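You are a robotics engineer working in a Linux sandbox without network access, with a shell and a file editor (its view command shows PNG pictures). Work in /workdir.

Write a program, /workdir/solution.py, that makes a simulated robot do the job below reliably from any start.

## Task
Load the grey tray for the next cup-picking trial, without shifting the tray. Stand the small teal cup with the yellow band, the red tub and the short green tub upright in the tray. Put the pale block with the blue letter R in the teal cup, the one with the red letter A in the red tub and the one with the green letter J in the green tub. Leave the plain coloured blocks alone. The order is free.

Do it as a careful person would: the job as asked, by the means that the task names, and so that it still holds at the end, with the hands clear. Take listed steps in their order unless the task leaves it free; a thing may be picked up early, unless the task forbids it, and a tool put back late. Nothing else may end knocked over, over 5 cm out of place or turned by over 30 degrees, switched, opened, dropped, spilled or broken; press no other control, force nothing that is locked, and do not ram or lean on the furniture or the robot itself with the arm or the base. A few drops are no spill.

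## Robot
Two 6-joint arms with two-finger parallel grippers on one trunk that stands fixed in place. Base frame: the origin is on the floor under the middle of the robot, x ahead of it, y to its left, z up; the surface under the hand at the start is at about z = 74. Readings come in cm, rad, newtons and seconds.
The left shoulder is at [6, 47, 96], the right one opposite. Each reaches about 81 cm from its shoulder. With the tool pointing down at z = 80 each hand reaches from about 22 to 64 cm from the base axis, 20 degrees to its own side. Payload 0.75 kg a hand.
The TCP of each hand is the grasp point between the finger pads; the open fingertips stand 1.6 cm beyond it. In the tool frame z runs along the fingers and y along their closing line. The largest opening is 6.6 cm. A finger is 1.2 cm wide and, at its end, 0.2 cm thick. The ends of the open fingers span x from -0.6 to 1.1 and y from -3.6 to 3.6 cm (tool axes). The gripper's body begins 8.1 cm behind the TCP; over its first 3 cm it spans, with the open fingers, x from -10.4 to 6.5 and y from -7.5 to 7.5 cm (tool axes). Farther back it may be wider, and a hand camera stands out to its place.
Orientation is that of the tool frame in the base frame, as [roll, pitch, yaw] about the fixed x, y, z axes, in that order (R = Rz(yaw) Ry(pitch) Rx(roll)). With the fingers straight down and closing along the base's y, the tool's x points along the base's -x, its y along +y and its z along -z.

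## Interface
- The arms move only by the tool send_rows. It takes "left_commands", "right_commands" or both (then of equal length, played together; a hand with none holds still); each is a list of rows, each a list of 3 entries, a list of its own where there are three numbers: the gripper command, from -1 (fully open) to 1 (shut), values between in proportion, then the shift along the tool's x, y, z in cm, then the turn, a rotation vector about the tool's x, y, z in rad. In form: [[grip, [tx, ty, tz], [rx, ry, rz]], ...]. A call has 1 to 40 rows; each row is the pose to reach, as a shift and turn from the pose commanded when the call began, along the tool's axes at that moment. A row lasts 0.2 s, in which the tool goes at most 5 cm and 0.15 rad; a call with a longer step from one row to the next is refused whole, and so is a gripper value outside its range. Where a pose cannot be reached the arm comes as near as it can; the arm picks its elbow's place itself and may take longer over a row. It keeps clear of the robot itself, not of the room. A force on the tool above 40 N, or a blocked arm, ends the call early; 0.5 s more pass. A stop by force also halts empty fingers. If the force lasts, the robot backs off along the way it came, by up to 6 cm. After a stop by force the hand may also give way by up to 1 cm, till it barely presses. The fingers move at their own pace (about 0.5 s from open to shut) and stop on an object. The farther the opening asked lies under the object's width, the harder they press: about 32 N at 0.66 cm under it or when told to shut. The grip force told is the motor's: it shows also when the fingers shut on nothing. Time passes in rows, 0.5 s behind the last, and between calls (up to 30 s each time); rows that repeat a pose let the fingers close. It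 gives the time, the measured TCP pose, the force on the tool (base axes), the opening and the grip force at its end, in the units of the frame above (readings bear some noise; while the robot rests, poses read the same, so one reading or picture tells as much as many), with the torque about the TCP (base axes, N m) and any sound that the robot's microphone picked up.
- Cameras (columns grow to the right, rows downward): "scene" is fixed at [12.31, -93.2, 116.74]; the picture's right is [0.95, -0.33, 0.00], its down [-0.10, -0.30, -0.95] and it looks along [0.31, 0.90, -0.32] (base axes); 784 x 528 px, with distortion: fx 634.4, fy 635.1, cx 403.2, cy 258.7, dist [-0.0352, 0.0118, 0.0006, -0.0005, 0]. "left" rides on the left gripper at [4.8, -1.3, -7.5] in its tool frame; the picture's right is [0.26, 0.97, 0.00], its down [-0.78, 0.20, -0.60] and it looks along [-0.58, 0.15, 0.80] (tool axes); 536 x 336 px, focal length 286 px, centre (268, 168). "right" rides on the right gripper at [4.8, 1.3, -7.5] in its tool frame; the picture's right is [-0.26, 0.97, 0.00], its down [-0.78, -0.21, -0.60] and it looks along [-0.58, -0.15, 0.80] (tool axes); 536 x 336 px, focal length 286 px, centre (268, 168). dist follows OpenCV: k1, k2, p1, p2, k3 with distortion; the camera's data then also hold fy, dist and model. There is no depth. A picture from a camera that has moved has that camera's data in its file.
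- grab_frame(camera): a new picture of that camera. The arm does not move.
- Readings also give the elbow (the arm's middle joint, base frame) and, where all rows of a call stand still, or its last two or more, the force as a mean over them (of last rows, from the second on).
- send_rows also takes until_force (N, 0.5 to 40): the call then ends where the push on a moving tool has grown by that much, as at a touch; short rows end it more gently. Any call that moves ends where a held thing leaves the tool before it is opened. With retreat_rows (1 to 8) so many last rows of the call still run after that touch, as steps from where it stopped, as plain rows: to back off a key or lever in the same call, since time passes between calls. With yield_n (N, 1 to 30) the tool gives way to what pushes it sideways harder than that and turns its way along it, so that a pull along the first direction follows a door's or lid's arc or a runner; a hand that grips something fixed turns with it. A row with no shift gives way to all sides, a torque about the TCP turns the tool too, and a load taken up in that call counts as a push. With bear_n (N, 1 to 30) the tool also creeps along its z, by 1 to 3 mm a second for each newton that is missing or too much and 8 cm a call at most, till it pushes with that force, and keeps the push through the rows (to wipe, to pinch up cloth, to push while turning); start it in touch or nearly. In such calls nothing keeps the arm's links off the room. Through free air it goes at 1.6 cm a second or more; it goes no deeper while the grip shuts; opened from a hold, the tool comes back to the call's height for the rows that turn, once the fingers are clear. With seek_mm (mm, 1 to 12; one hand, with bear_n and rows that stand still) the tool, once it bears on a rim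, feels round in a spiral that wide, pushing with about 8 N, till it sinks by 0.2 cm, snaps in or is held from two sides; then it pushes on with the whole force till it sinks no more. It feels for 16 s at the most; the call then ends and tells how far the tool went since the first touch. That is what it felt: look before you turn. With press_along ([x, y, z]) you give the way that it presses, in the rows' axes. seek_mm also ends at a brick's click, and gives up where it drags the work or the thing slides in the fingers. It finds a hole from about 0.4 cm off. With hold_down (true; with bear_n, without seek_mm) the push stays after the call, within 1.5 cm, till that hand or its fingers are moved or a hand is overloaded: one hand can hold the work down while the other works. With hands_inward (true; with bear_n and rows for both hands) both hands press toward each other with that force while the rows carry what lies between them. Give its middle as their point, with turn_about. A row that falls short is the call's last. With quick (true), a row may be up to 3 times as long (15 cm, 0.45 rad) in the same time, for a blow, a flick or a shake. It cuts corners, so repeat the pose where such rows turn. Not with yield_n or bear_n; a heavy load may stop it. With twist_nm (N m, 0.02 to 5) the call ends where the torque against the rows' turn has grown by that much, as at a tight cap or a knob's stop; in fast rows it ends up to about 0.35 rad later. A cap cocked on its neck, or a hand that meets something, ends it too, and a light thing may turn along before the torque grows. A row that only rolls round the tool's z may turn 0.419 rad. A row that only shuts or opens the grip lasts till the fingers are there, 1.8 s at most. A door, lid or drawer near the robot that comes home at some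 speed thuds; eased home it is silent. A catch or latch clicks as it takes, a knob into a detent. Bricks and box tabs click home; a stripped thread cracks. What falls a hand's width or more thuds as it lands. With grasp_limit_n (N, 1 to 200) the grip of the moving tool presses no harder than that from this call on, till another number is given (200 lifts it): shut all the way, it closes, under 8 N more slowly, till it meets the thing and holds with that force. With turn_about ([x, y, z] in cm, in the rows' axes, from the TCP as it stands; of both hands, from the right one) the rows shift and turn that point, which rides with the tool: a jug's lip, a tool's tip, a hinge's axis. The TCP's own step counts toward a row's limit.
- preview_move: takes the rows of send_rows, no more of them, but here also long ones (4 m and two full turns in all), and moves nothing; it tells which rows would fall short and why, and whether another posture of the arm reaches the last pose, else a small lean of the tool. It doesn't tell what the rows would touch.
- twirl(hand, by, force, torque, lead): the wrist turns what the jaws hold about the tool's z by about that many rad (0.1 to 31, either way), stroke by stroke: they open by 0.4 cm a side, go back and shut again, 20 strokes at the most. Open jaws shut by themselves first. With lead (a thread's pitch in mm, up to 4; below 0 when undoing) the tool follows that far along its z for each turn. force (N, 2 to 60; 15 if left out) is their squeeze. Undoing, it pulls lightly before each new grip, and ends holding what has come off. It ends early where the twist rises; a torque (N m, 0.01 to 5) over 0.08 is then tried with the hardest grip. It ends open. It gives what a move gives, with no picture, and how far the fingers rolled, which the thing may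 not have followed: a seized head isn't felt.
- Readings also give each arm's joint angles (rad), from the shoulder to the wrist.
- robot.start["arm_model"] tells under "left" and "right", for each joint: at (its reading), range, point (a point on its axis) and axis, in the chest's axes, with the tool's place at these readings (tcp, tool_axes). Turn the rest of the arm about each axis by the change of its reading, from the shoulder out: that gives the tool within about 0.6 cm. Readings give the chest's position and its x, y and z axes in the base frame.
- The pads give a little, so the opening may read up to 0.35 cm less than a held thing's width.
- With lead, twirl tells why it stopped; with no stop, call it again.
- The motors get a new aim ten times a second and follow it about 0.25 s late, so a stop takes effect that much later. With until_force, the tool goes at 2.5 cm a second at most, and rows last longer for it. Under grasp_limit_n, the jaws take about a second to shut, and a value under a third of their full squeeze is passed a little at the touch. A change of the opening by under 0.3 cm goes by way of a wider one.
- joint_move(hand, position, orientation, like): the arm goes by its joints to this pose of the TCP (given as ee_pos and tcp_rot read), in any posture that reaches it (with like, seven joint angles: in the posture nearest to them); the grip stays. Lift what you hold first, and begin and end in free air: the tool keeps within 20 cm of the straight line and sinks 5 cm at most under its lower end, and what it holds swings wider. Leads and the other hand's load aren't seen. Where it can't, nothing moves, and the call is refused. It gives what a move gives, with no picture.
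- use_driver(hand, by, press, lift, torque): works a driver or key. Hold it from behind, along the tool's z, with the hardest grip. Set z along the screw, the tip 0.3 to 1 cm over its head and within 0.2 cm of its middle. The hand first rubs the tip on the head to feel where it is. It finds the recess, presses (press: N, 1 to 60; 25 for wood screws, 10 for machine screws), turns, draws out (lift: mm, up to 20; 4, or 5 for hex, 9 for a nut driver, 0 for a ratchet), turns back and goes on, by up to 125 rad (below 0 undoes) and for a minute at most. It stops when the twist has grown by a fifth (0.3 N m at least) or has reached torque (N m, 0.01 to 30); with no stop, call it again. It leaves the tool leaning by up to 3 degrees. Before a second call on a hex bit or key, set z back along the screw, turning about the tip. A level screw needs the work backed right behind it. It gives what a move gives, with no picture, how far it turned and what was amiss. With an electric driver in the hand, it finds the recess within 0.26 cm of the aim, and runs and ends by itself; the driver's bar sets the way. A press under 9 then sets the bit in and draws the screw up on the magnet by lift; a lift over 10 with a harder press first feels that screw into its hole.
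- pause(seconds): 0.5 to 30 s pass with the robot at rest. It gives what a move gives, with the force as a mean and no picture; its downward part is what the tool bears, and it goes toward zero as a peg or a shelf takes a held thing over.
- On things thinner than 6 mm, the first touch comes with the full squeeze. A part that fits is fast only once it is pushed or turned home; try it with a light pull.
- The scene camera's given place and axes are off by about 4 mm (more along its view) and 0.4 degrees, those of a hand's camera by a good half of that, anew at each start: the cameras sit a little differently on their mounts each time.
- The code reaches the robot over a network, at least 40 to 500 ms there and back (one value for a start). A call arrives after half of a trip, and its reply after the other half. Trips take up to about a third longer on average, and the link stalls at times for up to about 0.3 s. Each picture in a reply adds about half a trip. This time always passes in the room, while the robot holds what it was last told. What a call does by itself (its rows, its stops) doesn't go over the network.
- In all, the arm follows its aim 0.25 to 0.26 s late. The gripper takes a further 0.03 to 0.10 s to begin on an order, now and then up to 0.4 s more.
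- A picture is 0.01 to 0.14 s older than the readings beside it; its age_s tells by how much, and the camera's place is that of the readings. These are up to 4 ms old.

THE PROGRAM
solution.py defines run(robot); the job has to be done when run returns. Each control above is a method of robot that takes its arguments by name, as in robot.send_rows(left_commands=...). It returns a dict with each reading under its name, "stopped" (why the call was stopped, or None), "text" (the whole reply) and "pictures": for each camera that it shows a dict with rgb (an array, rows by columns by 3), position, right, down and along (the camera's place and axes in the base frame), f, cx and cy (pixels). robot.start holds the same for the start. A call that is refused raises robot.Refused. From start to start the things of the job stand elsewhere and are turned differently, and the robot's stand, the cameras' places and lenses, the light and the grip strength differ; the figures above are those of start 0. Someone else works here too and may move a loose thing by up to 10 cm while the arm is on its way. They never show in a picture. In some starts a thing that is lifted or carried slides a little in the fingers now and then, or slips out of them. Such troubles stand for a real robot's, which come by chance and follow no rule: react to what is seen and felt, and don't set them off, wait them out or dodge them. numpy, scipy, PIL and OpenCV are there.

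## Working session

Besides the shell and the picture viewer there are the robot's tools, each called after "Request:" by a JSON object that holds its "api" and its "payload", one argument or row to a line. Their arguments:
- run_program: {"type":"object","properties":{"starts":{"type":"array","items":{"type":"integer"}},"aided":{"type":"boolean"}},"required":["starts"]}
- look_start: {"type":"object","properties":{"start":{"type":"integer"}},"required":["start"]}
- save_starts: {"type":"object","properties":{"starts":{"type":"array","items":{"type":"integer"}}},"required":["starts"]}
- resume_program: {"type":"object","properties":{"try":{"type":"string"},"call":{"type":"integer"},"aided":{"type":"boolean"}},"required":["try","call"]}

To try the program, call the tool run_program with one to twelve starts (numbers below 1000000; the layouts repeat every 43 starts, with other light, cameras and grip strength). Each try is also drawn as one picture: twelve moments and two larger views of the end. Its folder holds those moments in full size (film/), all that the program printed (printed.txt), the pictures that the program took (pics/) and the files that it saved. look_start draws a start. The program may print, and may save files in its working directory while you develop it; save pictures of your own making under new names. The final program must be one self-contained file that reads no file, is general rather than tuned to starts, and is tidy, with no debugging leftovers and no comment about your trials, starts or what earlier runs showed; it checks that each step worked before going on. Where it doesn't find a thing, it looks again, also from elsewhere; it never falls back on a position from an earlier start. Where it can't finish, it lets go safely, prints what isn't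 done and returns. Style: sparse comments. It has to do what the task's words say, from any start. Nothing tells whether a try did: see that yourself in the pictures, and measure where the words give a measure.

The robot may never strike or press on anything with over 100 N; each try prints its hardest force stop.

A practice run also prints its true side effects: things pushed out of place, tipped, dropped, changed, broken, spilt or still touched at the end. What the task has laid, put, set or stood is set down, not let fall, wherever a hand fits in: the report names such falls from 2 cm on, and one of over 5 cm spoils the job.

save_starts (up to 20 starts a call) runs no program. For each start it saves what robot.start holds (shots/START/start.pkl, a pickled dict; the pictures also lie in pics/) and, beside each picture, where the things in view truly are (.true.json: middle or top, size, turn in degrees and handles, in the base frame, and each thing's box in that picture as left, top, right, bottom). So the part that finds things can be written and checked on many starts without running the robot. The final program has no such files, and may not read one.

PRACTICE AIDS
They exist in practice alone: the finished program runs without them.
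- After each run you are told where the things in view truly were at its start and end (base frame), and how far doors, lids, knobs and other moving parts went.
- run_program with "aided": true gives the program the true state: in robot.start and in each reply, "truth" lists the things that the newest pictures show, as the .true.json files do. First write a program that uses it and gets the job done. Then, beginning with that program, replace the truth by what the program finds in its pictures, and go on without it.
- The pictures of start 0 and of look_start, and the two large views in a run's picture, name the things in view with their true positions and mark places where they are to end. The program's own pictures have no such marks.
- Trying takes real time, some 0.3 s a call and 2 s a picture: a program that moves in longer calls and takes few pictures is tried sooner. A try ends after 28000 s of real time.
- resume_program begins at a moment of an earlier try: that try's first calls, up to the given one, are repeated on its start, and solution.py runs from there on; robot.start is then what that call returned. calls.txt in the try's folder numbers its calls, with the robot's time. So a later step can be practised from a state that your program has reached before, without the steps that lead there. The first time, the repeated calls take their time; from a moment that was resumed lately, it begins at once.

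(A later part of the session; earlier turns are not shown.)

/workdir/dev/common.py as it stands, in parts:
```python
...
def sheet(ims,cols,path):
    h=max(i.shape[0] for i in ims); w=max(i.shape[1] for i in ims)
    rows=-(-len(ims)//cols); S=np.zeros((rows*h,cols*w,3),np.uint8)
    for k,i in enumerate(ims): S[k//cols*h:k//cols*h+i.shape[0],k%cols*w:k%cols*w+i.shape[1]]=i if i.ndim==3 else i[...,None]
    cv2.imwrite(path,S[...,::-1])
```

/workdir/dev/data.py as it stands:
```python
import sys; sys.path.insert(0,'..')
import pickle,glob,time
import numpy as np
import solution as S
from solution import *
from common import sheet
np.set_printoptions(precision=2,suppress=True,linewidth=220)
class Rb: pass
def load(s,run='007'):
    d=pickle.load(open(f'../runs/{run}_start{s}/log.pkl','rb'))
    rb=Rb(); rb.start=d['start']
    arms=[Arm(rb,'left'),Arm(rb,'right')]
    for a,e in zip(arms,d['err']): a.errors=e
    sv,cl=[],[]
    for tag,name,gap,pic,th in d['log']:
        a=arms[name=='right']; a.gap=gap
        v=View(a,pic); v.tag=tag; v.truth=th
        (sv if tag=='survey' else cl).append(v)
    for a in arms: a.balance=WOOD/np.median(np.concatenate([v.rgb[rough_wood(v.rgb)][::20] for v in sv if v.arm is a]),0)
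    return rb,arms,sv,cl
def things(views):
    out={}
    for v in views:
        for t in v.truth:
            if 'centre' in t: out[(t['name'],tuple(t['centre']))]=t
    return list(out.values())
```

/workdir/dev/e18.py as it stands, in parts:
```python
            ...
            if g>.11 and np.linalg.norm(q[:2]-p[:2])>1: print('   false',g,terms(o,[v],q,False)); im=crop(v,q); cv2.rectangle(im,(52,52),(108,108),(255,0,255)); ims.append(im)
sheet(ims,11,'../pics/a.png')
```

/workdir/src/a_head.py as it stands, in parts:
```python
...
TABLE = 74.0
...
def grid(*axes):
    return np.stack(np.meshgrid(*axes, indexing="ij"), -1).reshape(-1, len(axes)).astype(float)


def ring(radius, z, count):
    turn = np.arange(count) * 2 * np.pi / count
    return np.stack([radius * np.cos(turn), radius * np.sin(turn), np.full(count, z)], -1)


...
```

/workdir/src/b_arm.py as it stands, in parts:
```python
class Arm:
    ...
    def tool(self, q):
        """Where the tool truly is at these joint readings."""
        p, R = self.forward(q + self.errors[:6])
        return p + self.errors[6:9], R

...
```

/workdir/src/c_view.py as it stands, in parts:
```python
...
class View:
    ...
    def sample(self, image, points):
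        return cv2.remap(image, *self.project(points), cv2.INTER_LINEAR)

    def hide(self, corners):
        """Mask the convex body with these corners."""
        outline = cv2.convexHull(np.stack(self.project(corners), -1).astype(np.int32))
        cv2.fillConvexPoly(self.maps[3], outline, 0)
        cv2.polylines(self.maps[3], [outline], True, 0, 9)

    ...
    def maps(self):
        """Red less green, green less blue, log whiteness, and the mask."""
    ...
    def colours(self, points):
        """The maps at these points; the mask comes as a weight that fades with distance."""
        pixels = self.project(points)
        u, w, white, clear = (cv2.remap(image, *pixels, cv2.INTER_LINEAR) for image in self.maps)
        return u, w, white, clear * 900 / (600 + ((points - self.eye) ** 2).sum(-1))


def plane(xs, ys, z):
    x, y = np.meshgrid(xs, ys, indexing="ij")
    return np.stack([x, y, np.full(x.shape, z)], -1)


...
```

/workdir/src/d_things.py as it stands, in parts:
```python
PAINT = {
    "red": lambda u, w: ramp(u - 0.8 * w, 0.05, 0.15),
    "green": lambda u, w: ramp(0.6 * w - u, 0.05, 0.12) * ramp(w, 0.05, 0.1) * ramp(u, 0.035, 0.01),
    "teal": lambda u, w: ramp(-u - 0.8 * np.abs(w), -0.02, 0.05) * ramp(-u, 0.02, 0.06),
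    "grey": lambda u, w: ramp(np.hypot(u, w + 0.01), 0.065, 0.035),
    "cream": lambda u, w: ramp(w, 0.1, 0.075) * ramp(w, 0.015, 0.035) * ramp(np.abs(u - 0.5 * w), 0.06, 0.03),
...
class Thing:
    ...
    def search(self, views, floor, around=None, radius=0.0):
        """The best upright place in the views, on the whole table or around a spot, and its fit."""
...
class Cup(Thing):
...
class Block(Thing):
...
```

Request:
{"api": "run_program", "payload": {
  "starts": [0,7],
  "aided": true
}}

```text
start 0: the program ran to its end; ended at 189 s after 124 calls; force stops 0; side effects: none; picture: runs/008_start0/film.png
truly, at the start (base frame, cm): green bean tub middle [36.1, -44.3, 76.8], turned 100.0 degrees; grey tray top [47.0, -16.0, 74.3], turned -90.0 degrees; letter block middle [24.5, -20.1, 75.7], turned 170.0 degrees; small cup middle [49.0, -37.1, 78.0], turned 24.0 degrees; letter block middle [31.6, -17.1, 75.7], turned 102.0 degrees; red tomato tub middle [41.3, 6.4, 78.0], turned -179.0 degrees; letter block middle [25.9, 10.2, 75.7], turned 136.0 degrees; grey tray middle [47.0, -16.0, 75.7], turned -90.0 degrees; yellow wooden block middle [58.0, 9.0, 76.0], turned -76.0 degrees; blue wooden block middle [53.0, 20.0, 76.0], turned -93.0 degrees; green wooden block middle [47.0, 30.0, 76.0], turned -59.0 degrees
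truly, at the end (base frame, cm): green bean tub middle [36.1, -44.3, 76.8], turned 100.0 degrees; grey tray top [47.0, -16.0, 74.3], turned -90.0 degrees; letter block middle [24.5, -20.1, 75.7], turned 170.0 degrees; small cup middle [49.0, -37.1, 78.0], turned 24.0 degrees; letter block middle [31.6, -17.1, 75.7], turned 102.0 degrees; red tomato tub middle [42.9, 4.7, 78.0], turned 159.0 degrees; letter block middle [42.7, 5.2, 76.2], turned 132.0 degrees; yellow wooden block middle [58.0, 9.0, 76.0], turned -76.0 degrees; blue wooden block middle [53.0, 20.0, 76.0], turned -93.0 degrees; grey tray middle [47.0, -16.0, 75.7], turned -90.0 degrees; green wooden block middle [47.0, 30.0, 76.0], turned -59.0 degrees; red wooden block middle [60.0, 30.0, 76.0], turned -90.0 degrees; yellow corn tub middle [48.0, 42.0, 76.8], turned -60.0 degrees; cereal bowl middle [77.0, 27.0, 77.4], turned -90.0 degrees; foam windscreen middle [67.0, -31.7, 77.7], turned -26.0 degrees
truly, parts that move: microphone mute button slides from 0 (shut) to 2 (open) mm: -0 at the start, -0 to -0 on the way, -0 at the end
  8.94 89.08 -0.85 -0.01  0.  ]
   found [42.33  5.22 82.1   0.  ] 0.86
shut 0.35 2.2 gap 0.31 [41.7, 5.7, 78.1] tilt 1 pose [40.08  2.99 82.02 -0.85  0.36  0.  ]
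lifted gap 0.31 [41.5, 6.0, 81.8] tilt 2 pose [39.95  3.15 85.64 -0.85  0.34  0.  ]
swung gap 0.31 [41.5, 5.8, 82.0] tilt 2 pose [39.87  3.   85.81 -0.86  0.34  0.  ]
down gap 0.31 [41.8, 5.5, 78.2] tilt 1 pose [40.18  2.79 82.14 -0.85  0.36 -0.  ]
look gap 6.61 [41.8, 5.6, 78.0] tilt 0 pose [39.32  8.49 89.7  -0.86  0.01 -0.  ]
   found [42.72  4.71 82.1   0.  ] 0.86
shut 0.55 2.0 gap 0.43 [41.8, 5.2, 78.2] tilt 4 pose [40.37  2.39 81.47 -0.85  0.55  0.  ]
lifted gap 0.43 [41.6, 5.6, 82.5] tilt 4 pose [40.05  2.74 85.58 -0.86  0.54  0.  ]
swung gap 0.41 [41.7, 5.5, 82.9] tilt 5 pose [40.18  2.58 86.08 -0.86  0.54  0.  ]
down gap 0.41 [42.0, 5.3, 78.9] tilt 4 pose [40.54  2.5  82.14 -0.85  0.56 -0.  ]
look gap 6.61 [42.4, 5.5, 78.0] tilt 0 pose [39.84  8.04 89.68 -0.85  0.02 -0.  ]
   found [43.26  4.62 82.1   0.  ] 0.85
shut 0.75 1.8 gap 0.65 [41.7, 5.4, 78.4] tilt 6 pose [40.56  2.47 81.36 -0.86  0.75 -0.  ]
lifted gap 0.59 [41.7, 5.6, 82.6] tilt 5 pose [40.48  2.81 85.61 -0.85  0.73 -0.01]
swung gap 0.59 [41.9, 5.4, 82.9] tilt 6 pose [40.64  2.66 85.92 -0.86  0.73  0.  ]
down gap 0.59 [42.1, 5.2, 78.9] tilt 7 pose [40.93  2.49 82.12 -0.85  0.76 -0.  ]
look gap 6.59 [42.5, 5.0, 78.0] tilt 0 pose [40.44  7.93 89.81 -0.85  0.01  0.  ]
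   found [43.36  4.11 82.1   0.  ] 0.85
shut 0.55 1.4 gap 0.32 [42.7, 4.5, 78.1] tilt 1 pose [40.95  1.92 82.69 -0.85  0.56 -0.  ]
lifted gap 0.31 [42.6, 4.9, 82.0] tilt 1 pose [40.9   2.23 86.49 -0.85  0.54  0.01]
swung gap 0.31 [42.4, 4.8, 81.9] tilt 1 pose [40.73  2.15 86.46 -0.85  0.54  0.  ]
down gap 0.31 [42.7, 4.5, 78.2] tilt 1 pose [41.02  2.01 82.89 -0.85  0.56  0.  ]
look gap 6.61 [25.9, 10.2, 75.7] tilt 0 pose [24.65 13.81 89.27 -1.06  0.01 -0.  ]
   found [26.87  9.87 77.4   0.78] 0.53
shut gap 3.28 [25.9, 10.3, 75.7] tilt 0 pose [27.1   9.71 77.77 -0.79  0.   -0.  ]
lifted gap 3.28 [26.0, 10.4, 85.4] tilt 1 pose [27.14  9.74 87.39 -0.79 -0.01  0.01]
over gap 3.28 [42.5, 4.9, 85.8] tilt 1 pose [43.45  3.82 87.89 -0.85  0.01 -0.  ]
in gap 3.28 [42.6, 5.0, 80.2] tilt 0 pose [43.63  3.94 82.34 -0.86  0.    0.  ]
in gap 3.28 [42.8, 4.5, 78.0] tilt 0 pose [43.63  3.94 82.34 -0.86  0.    0.  ]
released gap 3.85 [42.7, 5.0, 76.3] tilt 1 pose [43.63  3.93 82.29 -0.86  0.   -0.  ]
after gap 6.59 [42.9, 4.7, 78.0] tilt 0 pose [43.66  3.94 88.5  -0.86 -0.02  0.  ]

start 7: the program ran to its end; ended at 220 s after 124 calls; force stops 0; side effects: none; picture: runs/008_start7/film.png
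truly, at the start (base frame, cm): green bean tub middle [22.6, -34.8, 76.8], turned 52.0 degrees; grey tray top [52.0, -11.0, 74.3], turned -90.0 degrees; letter block middle [25.0, 1.4, 75.7], turned -91.0 degrees; small cup middle [35.0, -40.9, 78.0], turned -78.0 degrees; letter block middle [24.9, -19.0, 75.7], turned -120.0 degrees; red tomato tub middle [43.5, 11.2, 78.0], turned -102.0 degrees; letter block middle [30.0, 8.0, 75.7], turned -63.0 degrees; grey tray middle [52.0, -11.0, 75.7], turned -90.0 degrees; yellow wooden block middle [63.0, 14.0, 76.0], turned -76.0 degrees; blue wooden block middle [58.0, 25.0, 76.0], turned -93.0 degrees; green wooden block middle [52.0, 35.0, 76.0], turned -59.0 degrees
truly, at the end (base frame, cm): green bean tub middle [22.6, -34.8, 76.8], turned 52.0 degrees; grey tray top [52.0, -11.0, 74.3], turned -90.0 degrees; letter block middle [25.0, 1.4, 75.7], turned -91.0 degrees; small cup middle [35.0, -40.9, 78.0], turned -78.0 degrees; letter block middle [24.9, -19.0, 75.7], turned -120.0 degrees; red tomato tub middle [44.3, 11.0, 78.0], turned -99.0 degrees; letter block middle [44.0, 11.1, 76.2], turned -44.0 degrees; yellow wooden block middle [63.0, 14.0, 76.0], turned -76.0 degrees; blue wooden block middle [58.0, 25.0, 76.0], turned -93.0 degrees; grey tray middle [52.0, -11.0, 75.7], turned -90.0 degrees; green wooden block middle [52.0, 35.0, 76.0], turned -59.0 degrees
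truly, parts that move: microphone mute button slides from 0 (shut) to 2 (open) mm: -0 at the start, -0 to -0 on the way, -0 at the end
.78 -0.    0.  ]
   found [43.36 11.   82.1   0.  ] 0.85
shut 0.35 2.2 gap 0.35 [43.9, 11.0, 78.1] tilt 1 pose [41.25  8.59 81.67 -0.77  0.36  0.  ]
lifted gap 0.35 [43.8, 11.2, 82.3] tilt 1 pose [41.16  8.76 85.91 -0.77  0.34  0.  ]
swung gap 0.35 [43.9, 11.0, 82.7] tilt 1 pose [41.26  8.55 86.26 -0.77  0.35  0.  ]
down gap 0.35 [43.9, 10.9, 78.2] tilt 1 pose [41.28  8.49 81.84 -0.76  0.36 -0.  ]
look gap 6.54 [44.0, 10.9, 78.0] tilt 0 pose [40.3  14.05 89.55 -0.78  0.01 -0.  ]
   found [43.49 10.83 82.1   0.  ] 0.85
shut 0.55 2.0 gap 0.46 [43.9, 10.9, 78.1] tilt 2 pose [41.27  8.45 81.52 -0.77  0.56 -0.  ]
lifted gap 0.46 [43.7, 11.2, 82.6] tilt 2 pose [41.19  8.69 85.94 -0.77  0.53  0.  ]
swung gap 0.46 [43.7, 11.0, 82.8] tilt 2 pose [41.11  8.52 86.17 -0.77  0.54  0.01]
down gap 0.46 [43.8, 11.0, 78.3] tilt 2 pose [41.22  8.55 81.68 -0.77  0.55 -0.  ]
look gap 6.56 [43.9, 11.2, 78.0] tilt 0 pose [40.28 13.69 89.47 -0.77  0.01 -0.  ]
   found [43.42 11.02 82.1   0.  ] 0.85
shut 0.75 1.8 gap 0.62 [43.5, 11.2, 78.2] tilt 2 pose [41.13  8.7  81.59 -0.76  0.75 -0.  ]
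lifted gap 0.61 [43.5, 11.5, 82.6] tilt 2 pose [41.09  9.02 86.04 -0.78  0.74  0.02]
swung gap 0.61 [43.6, 11.1, 83.1] tilt 2 pose [41.16  8.66 86.46 -0.78  0.74  0.01]
down gap 0.61 [43.9, 11.1, 78.4] tilt 3 pose [41.4   8.7  81.92 -0.73  0.76 -0.03]
look gap 6.59 [44.2, 11.1, 78.0] tilt 0 pose [40.17 13.84 89.52 -0.77  0.   -0.01]
   found [43.62 10.95 82.1   0.  ] 0.85
shut 0.55 1.4 gap 0.34 [44.1, 11.0, 78.2] tilt 2 pose [41.23  8.77 82.21 -0.77  0.55  0.  ]
lifted gap 0.32 [43.9, 11.3, 82.5] tilt 2 pose [41.12  8.97 86.58 -0.76  0.54  0.  ]
swung gap 0.32 [44.1, 11.0, 82.8] tilt 3 pose [41.24  8.72 86.88 -0.77  0.54  0.01]
down gap 0.32 [44.2, 11.0, 78.4] tilt 2 pose [41.27  8.71 82.45 -0.77  0.55 -0.  ]
look gap 6.59 [30.0, 8.0, 75.7] tilt 0 pose [27.22 11.74 89.27 -1.04  0.01  0.  ]
   found [29.58  7.89 77.4   0.49] 0.3
shut gap 3.3 [30.2, 8.1, 75.7] tilt 0 pose [29.8   7.51 77.9  -1.08  0.   -0.  ]
lifted gap 3.3 [30.0, 8.2, 85.2] tilt 0 pose [29.75  7.68 87.35 -1.08 -0.01 -0.  ]
over gap 3.3 [44.0, 11.1, 85.6] tilt 1 pose [43.9  10.65 87.76 -0.77  0.01  0.  ]
in gap 3.3 [44.0, 11.2, 80.2] tilt 0 pose [43.84 10.68 82.36 -0.76 -0.   -0.  ]
in gap 3.3 [44.3, 11.1, 78.0] tilt 0 pose [43.84 10.68 82.36 -0.76 -0.   -0.  ]
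released gap 3.89 [44.0, 11.1, 76.2] tilt 0 pose [43.9  10.7  82.14 -0.76  0.   -0.  ]
after gap 6.59 [44.3, 11.0, 78.0] tilt 0 pose [43.84 10.86 88.99 -0.77 -0.    0.  ]
```

```bash
cd /workdir/dev && cat > e19.py <<'EOF'
from data import *
rb,arms,sv,cl=load(7,'008')
ims=[]
for k in (2,7,12,17,25,26,27,28,29,31,32):
    v=cl[k]; im=v.rgb.copy(); im[cv2.Canny((v.maps[3]*255).astype(np.uint8),50,100)>0]=(255,0,255); cv2.putText(im,v.tag,(5,325),0,.7,(0,255,0),2); ims.append(im)
sheet(ims,3,'../pics/a.png')
ims=[]
for s in (1,3):
  rb,arms,sv,cl=load(s)
  for z in (72,74,76,80):
    P=plane(np.arange(30,0,-.15),np.arange(65,-65,-.15),z); acc=0;n=0
    for v in sv:
        m=v.sample(v.maps[3],P)[...,None]; acc=acc+v.sample(v.rgb,P)*m; n=n+m
    im=(255*(acc/(n+1e-3)/255)**.5).astype(np.uint8)
    for x in (10,20): im[int((30-x)/.15),::4]=(255,0,0)
    cv2.putText(im,f'{s} z{z}',(5,190),0,.7,(0,255,0),2); ims.append(im)
sheet(ims,2,'../pics/h.png')
EOF
python e19.py
```

```text
(no output)
```

View /workdir/pics/a.png

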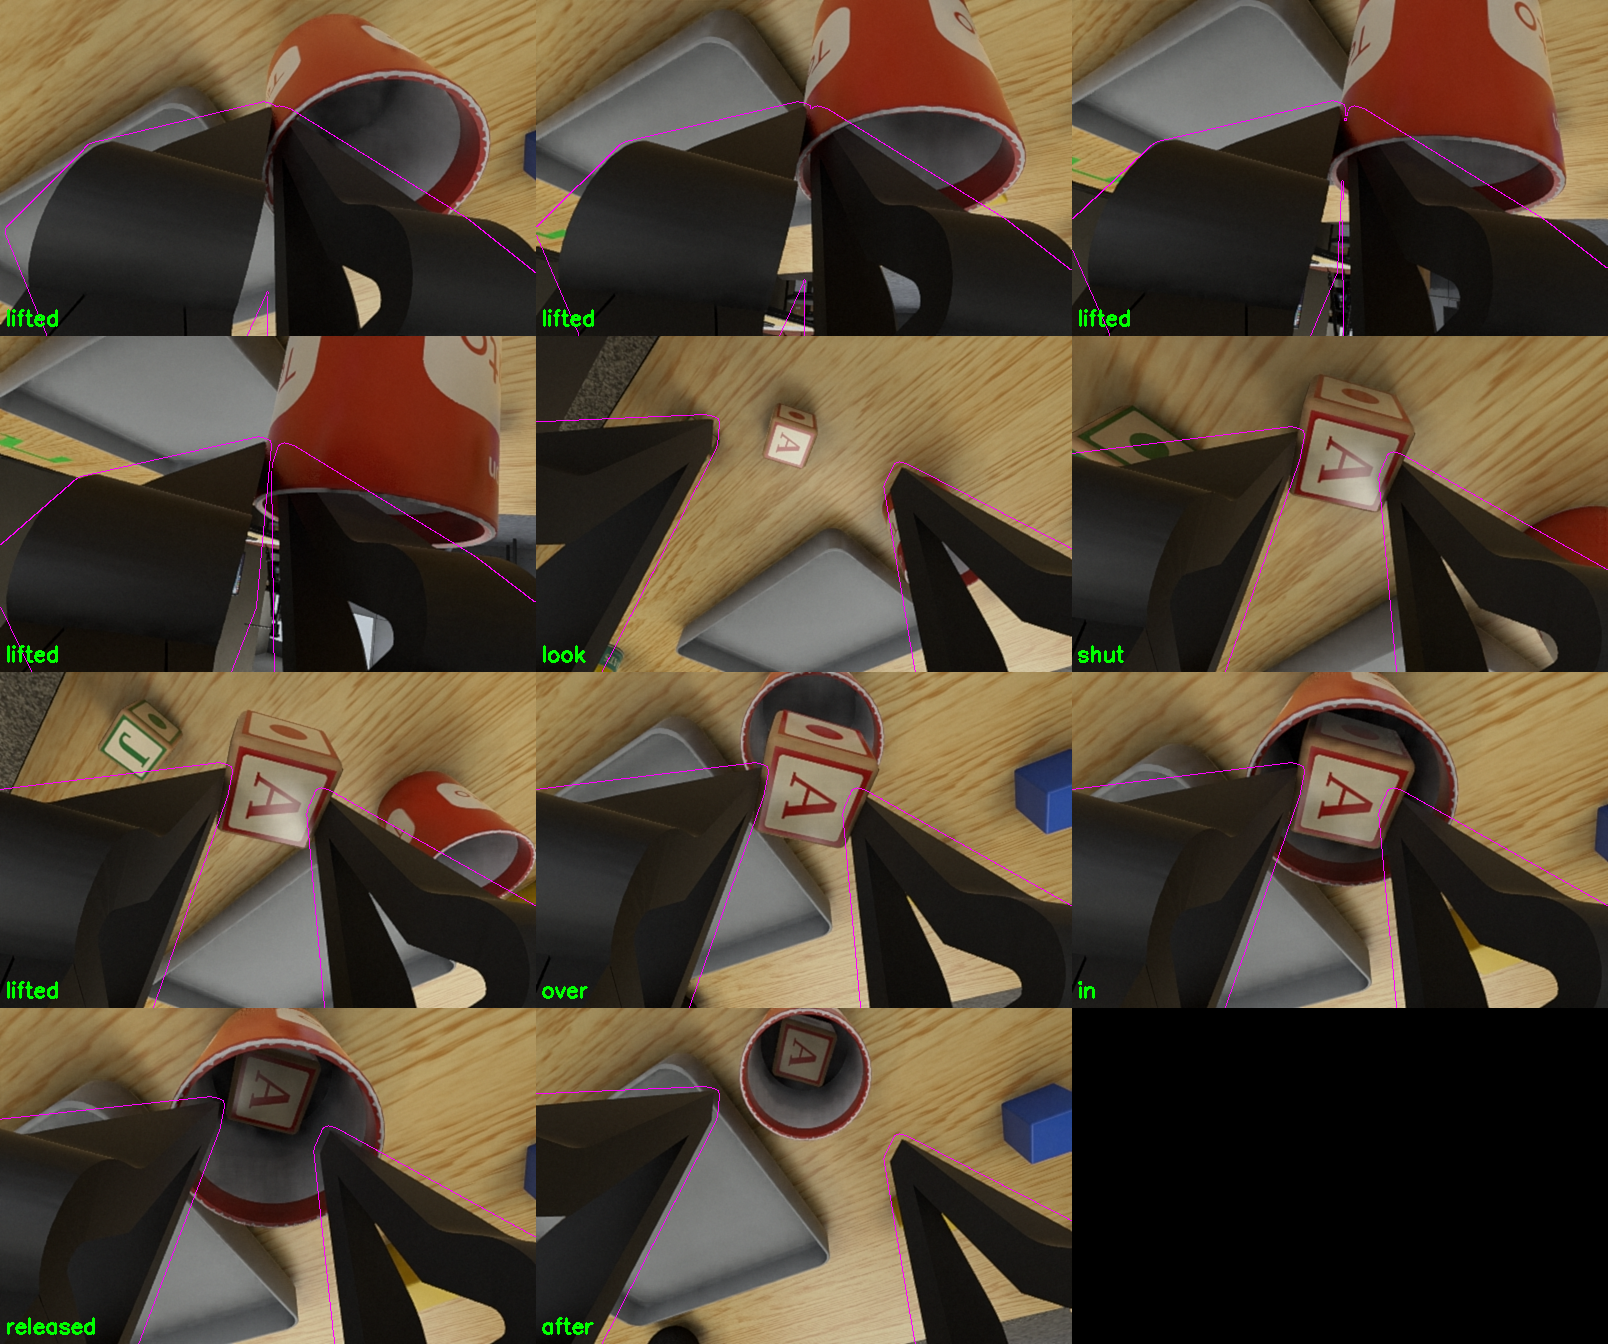

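View /workdir/pics/h.png

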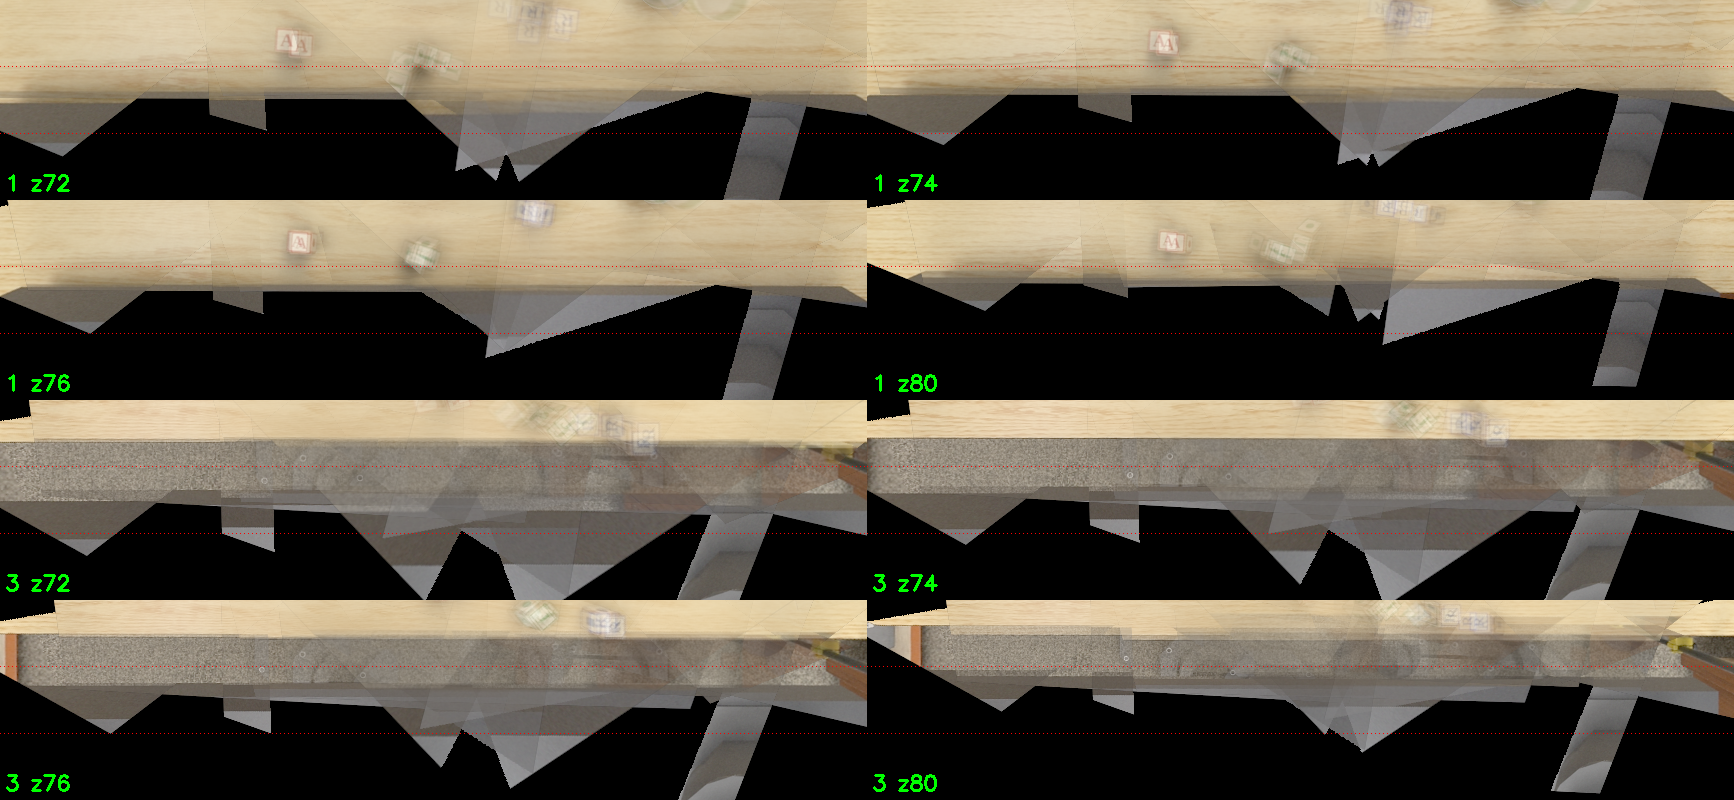

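```bash
cd /workdir/dev && cat > e20.py <<'EOF'
from data import *
rb,arms,sv,cl=load(2)
for v in sv+cl:
    t=[t['centre'] for t in v.truth if t['name']=='red tomato tub']
    p=v.arm.tool(v.joints)[0]
    print(v.tag,v.arm.name,p,t,len(v.truth),np.linalg.norm(p-[54.2,6.6,78]).round(1))
for run,s in (('008',7),('008',0)):
  rb,arms,sv,cl=load(s,run)
  cup=Cup('c','red',8.1); blk=Block('b','red',3.4)
  pl=cup.search([cl[-1]],lambda p:TABLE,cl[-1].arm.tool(cl[-1].joints)[0],8)[0]
  for k in (0,1,5,6,11,16,28,29,31,32):
    v=cl[k]
    if k in (28,29):
        p,R=v.arm.tool(v.joints); v.hide(p+grid([-1.5,2.1],[-1.7,1.7],[.5,3.9])@R.T)
    q,f=cup.search([v],lambda p:TABLE,pl,3)
    P=q[:3]+np.concatenate([ring(r,0,int(r*14)) for r in (.4,.9,1.4,1.9,2.4)])
    u,w,wh,wt=v.colours(P[None]); sh=(np.maximum(PAINT['cream'](u,w),PAINT['wood'](u,w))*wt).sum()/wt.sum()
    print(v.tag,q-pl,round(f,2),'share',round(sh,3),'block',blk.search([v],lambda p:74.5,q,1.2))
EOF
python e20.py
```

```text
survey left [ 24.85   5.19 103.54] [[54.2, 6.6, 78.0]] 8 38.9
survey left [ 28.69  21.11 105.23] [[54.2, 6.6, 78.0]] 10 40.0
survey left [35.43 26.28 95.82] [[54.2, 6.6, 78.0]] 12 32.5
survey left [ 38.61  12.42 101.08] [[54.2, 6.6, 78.0]] 12 28.5
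survey left [46.77 12.36 94.2 ] [[54.2, 6.6, 78.0]] 13 18.7
survey left [41.73  2.21 97.7 ] [[54.2, 6.6, 78.0]] 10 23.7
survey left [ 34.74  26.13 100.79] [[54.2, 6.6, 78.0]] 11 35.8
survey right [ 29.33 -42.09 105.15] [[54.2, 6.6, 78.0]] 8 61.0
survey right [ 46.44 -35.07 101.55] [[54.2, 6.6, 78.0]] 12 48.5
survey right [ 36.67 -28.98  95.36] [[54.2, 6.6, 78.0]] 11 43.3
survey right [ 30.65 -17.36 105.54] [[54.2, 6.6, 78.0]] 9 43.4
survey right [ 50.65 -28.35  96.21] [[54.2, 6.6, 78.0]] 12 39.6
survey right [ 44.7  -18.37 100.4 ] [[54.2, 6.6, 78.0]] 13 34.9
survey right [ 24.29 -46.   103.14] [[54.2, 6.6, 78.0]] 8 65.5
red tomato tub left [52.49  8.35 89.74] [[54.2, 6.6, 78.0]] 12 12.0
letter block left [38.47  9.99 88.36] [[54.7, 13.8, 78.0]] 11 19.1
green bean tub right [ 23.08 -45.16  89.02] [[54.7, 13.8, 78.0]] 9 61.4
letter block right [ 25.23 -14.44  88.79] [[54.7, 13.8, 78.0]] 9 37.4
small cup right [ 36.82 -44.11  89.06] [[54.7, 13.8, 78.0]] 11 54.7
letter block right [ 34.48 -12.2   89.13] [[54.7, 13.8, 78.0]] 13 29.4
look [-0.79  0.17  0.    0.  ] 0.85 share 0.0 block (array([42.48, 12.94, 77.9 ,  0.47]), np.float64(0.04915299483513905))
shut 0 2.2 [-0.86  0.11  0.    0.  ] 0.8 share 0.0 block (array([40.92,  9.79, 77.9 ,  0.39]), np.float64(0.11793209509274513))
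look [-0.44  0.1   0.    0.  ] 0.85 share 0.0 block (array([42.72, 12.99, 77.9 ,  0.73]), np.float64(0.04250072072157719))
shut 0.35 2.2 [-0.47 -0.04  0.    0.  ] 0.79 share 0.0 block (array([44.17, 12.92, 77.9 ,  1.05]), np.float64(0.0336936117408384))
shut 0.55 2.0 [-0.45 -0.17  0.    0.  ] 0.59 share 0.0 block (array([41.21,  8.8 , 77.9 ,  1.48]), np.float64(0.03287195086576882))
shut 0.75 1.8 [ 0.81 -0.08  0.    0.  ] 0.23 share 0.0 block (array([42.52,  8.79, 77.9 ,  0.9 ]), np.float64(0.023694813160975207))
over [0.04 0.13 0.   0.  ] 0.41 share 0.0 block (array([43.06,  8.8 , 77.9 ,  0.86]), np.float64(0.10139266134422519))
in [0.01 0.13 0.   0.  ] 0.58 share 0.0 block (array([43.2 , 12.56, 77.9 ,  0.77]), np.float64(0.193649730214814))
released [-0.03  0.04  0.    0.  ] 0.83 share 0.11 block (array([43.4 , 10.94, 77.9 ,  0.79]), np.float64(0.6089784906510861))
after [-0.03  0.04  0.    0.  ] 0.83 share 0.159 block (array([43.45, 10.96, 77.9 ,  0.8 ]), np.float64(0.6500732815544558))
look [-1.57  1.8   0.    0.  ] 0.85 share 0.0 block (array([40.23,  4.97, 77.9 ,  0.86]), np.float64(0.05312107660846024))
shut 0 2.2 [-1.66  1.71  0.    0.  ] 0.81 share 0.0 block (array([39.95,  4.68, 77.9 ,  0.65]), np.float64(0.1783069053609808))
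look [-1.4   1.41  0.    0.  ] 0.86 share 0.0 block (array([40.44,  6.94, 77.9 ,  0.77]), np.float64(0.14304125416587574))
shut 0.35 2.2 [-1.17  1.2   0.    0.  ] 0.74 share 0.0 block (array([42.26,  3.18, 77.9 ,  0.28]), np.float64(0.18468798373681125))
shut 0.55 2.0 [-0.99  0.5   0.    0.  ] 0.49 share 0.0 block (array([41.44,  3.06, 77.9 ,  1.24]), np.float64(0.08405754059566527))
shut 0.75 1.8 [-1.42 -2.33  0.    0.  ] 0.3 share 0.0 block (array([42.85,  1.22, 77.9 ,  0.04]), np.float64(0.08130581807416509))
over [-0.09 -0.26  0.    0.  ] 0.25 share 0.0 block (array([41.89,  3.32, 77.9 ,  1.36]), np.float64(0.0736945500968104))
in [-0.12 -0.21  0.    0.  ] 0.68 share 0.012 block (array([41.93,  2.58, 77.9 ,  1.38]), np.float64(0.24112728903692343))
released [ 0.07 -0.02  0.    0.  ] 0.58 share 0.101 block (array([43.52,  4.18, 77.9 ,  0.68]), np.float64(0.6032309773746402))
after [0.01 0.   0.   0.  ] 0.83 share 0.187 block (array([43.54,  4.28, 77.9 ,  0.7 ]), np.float64(0.647662957206898))
```

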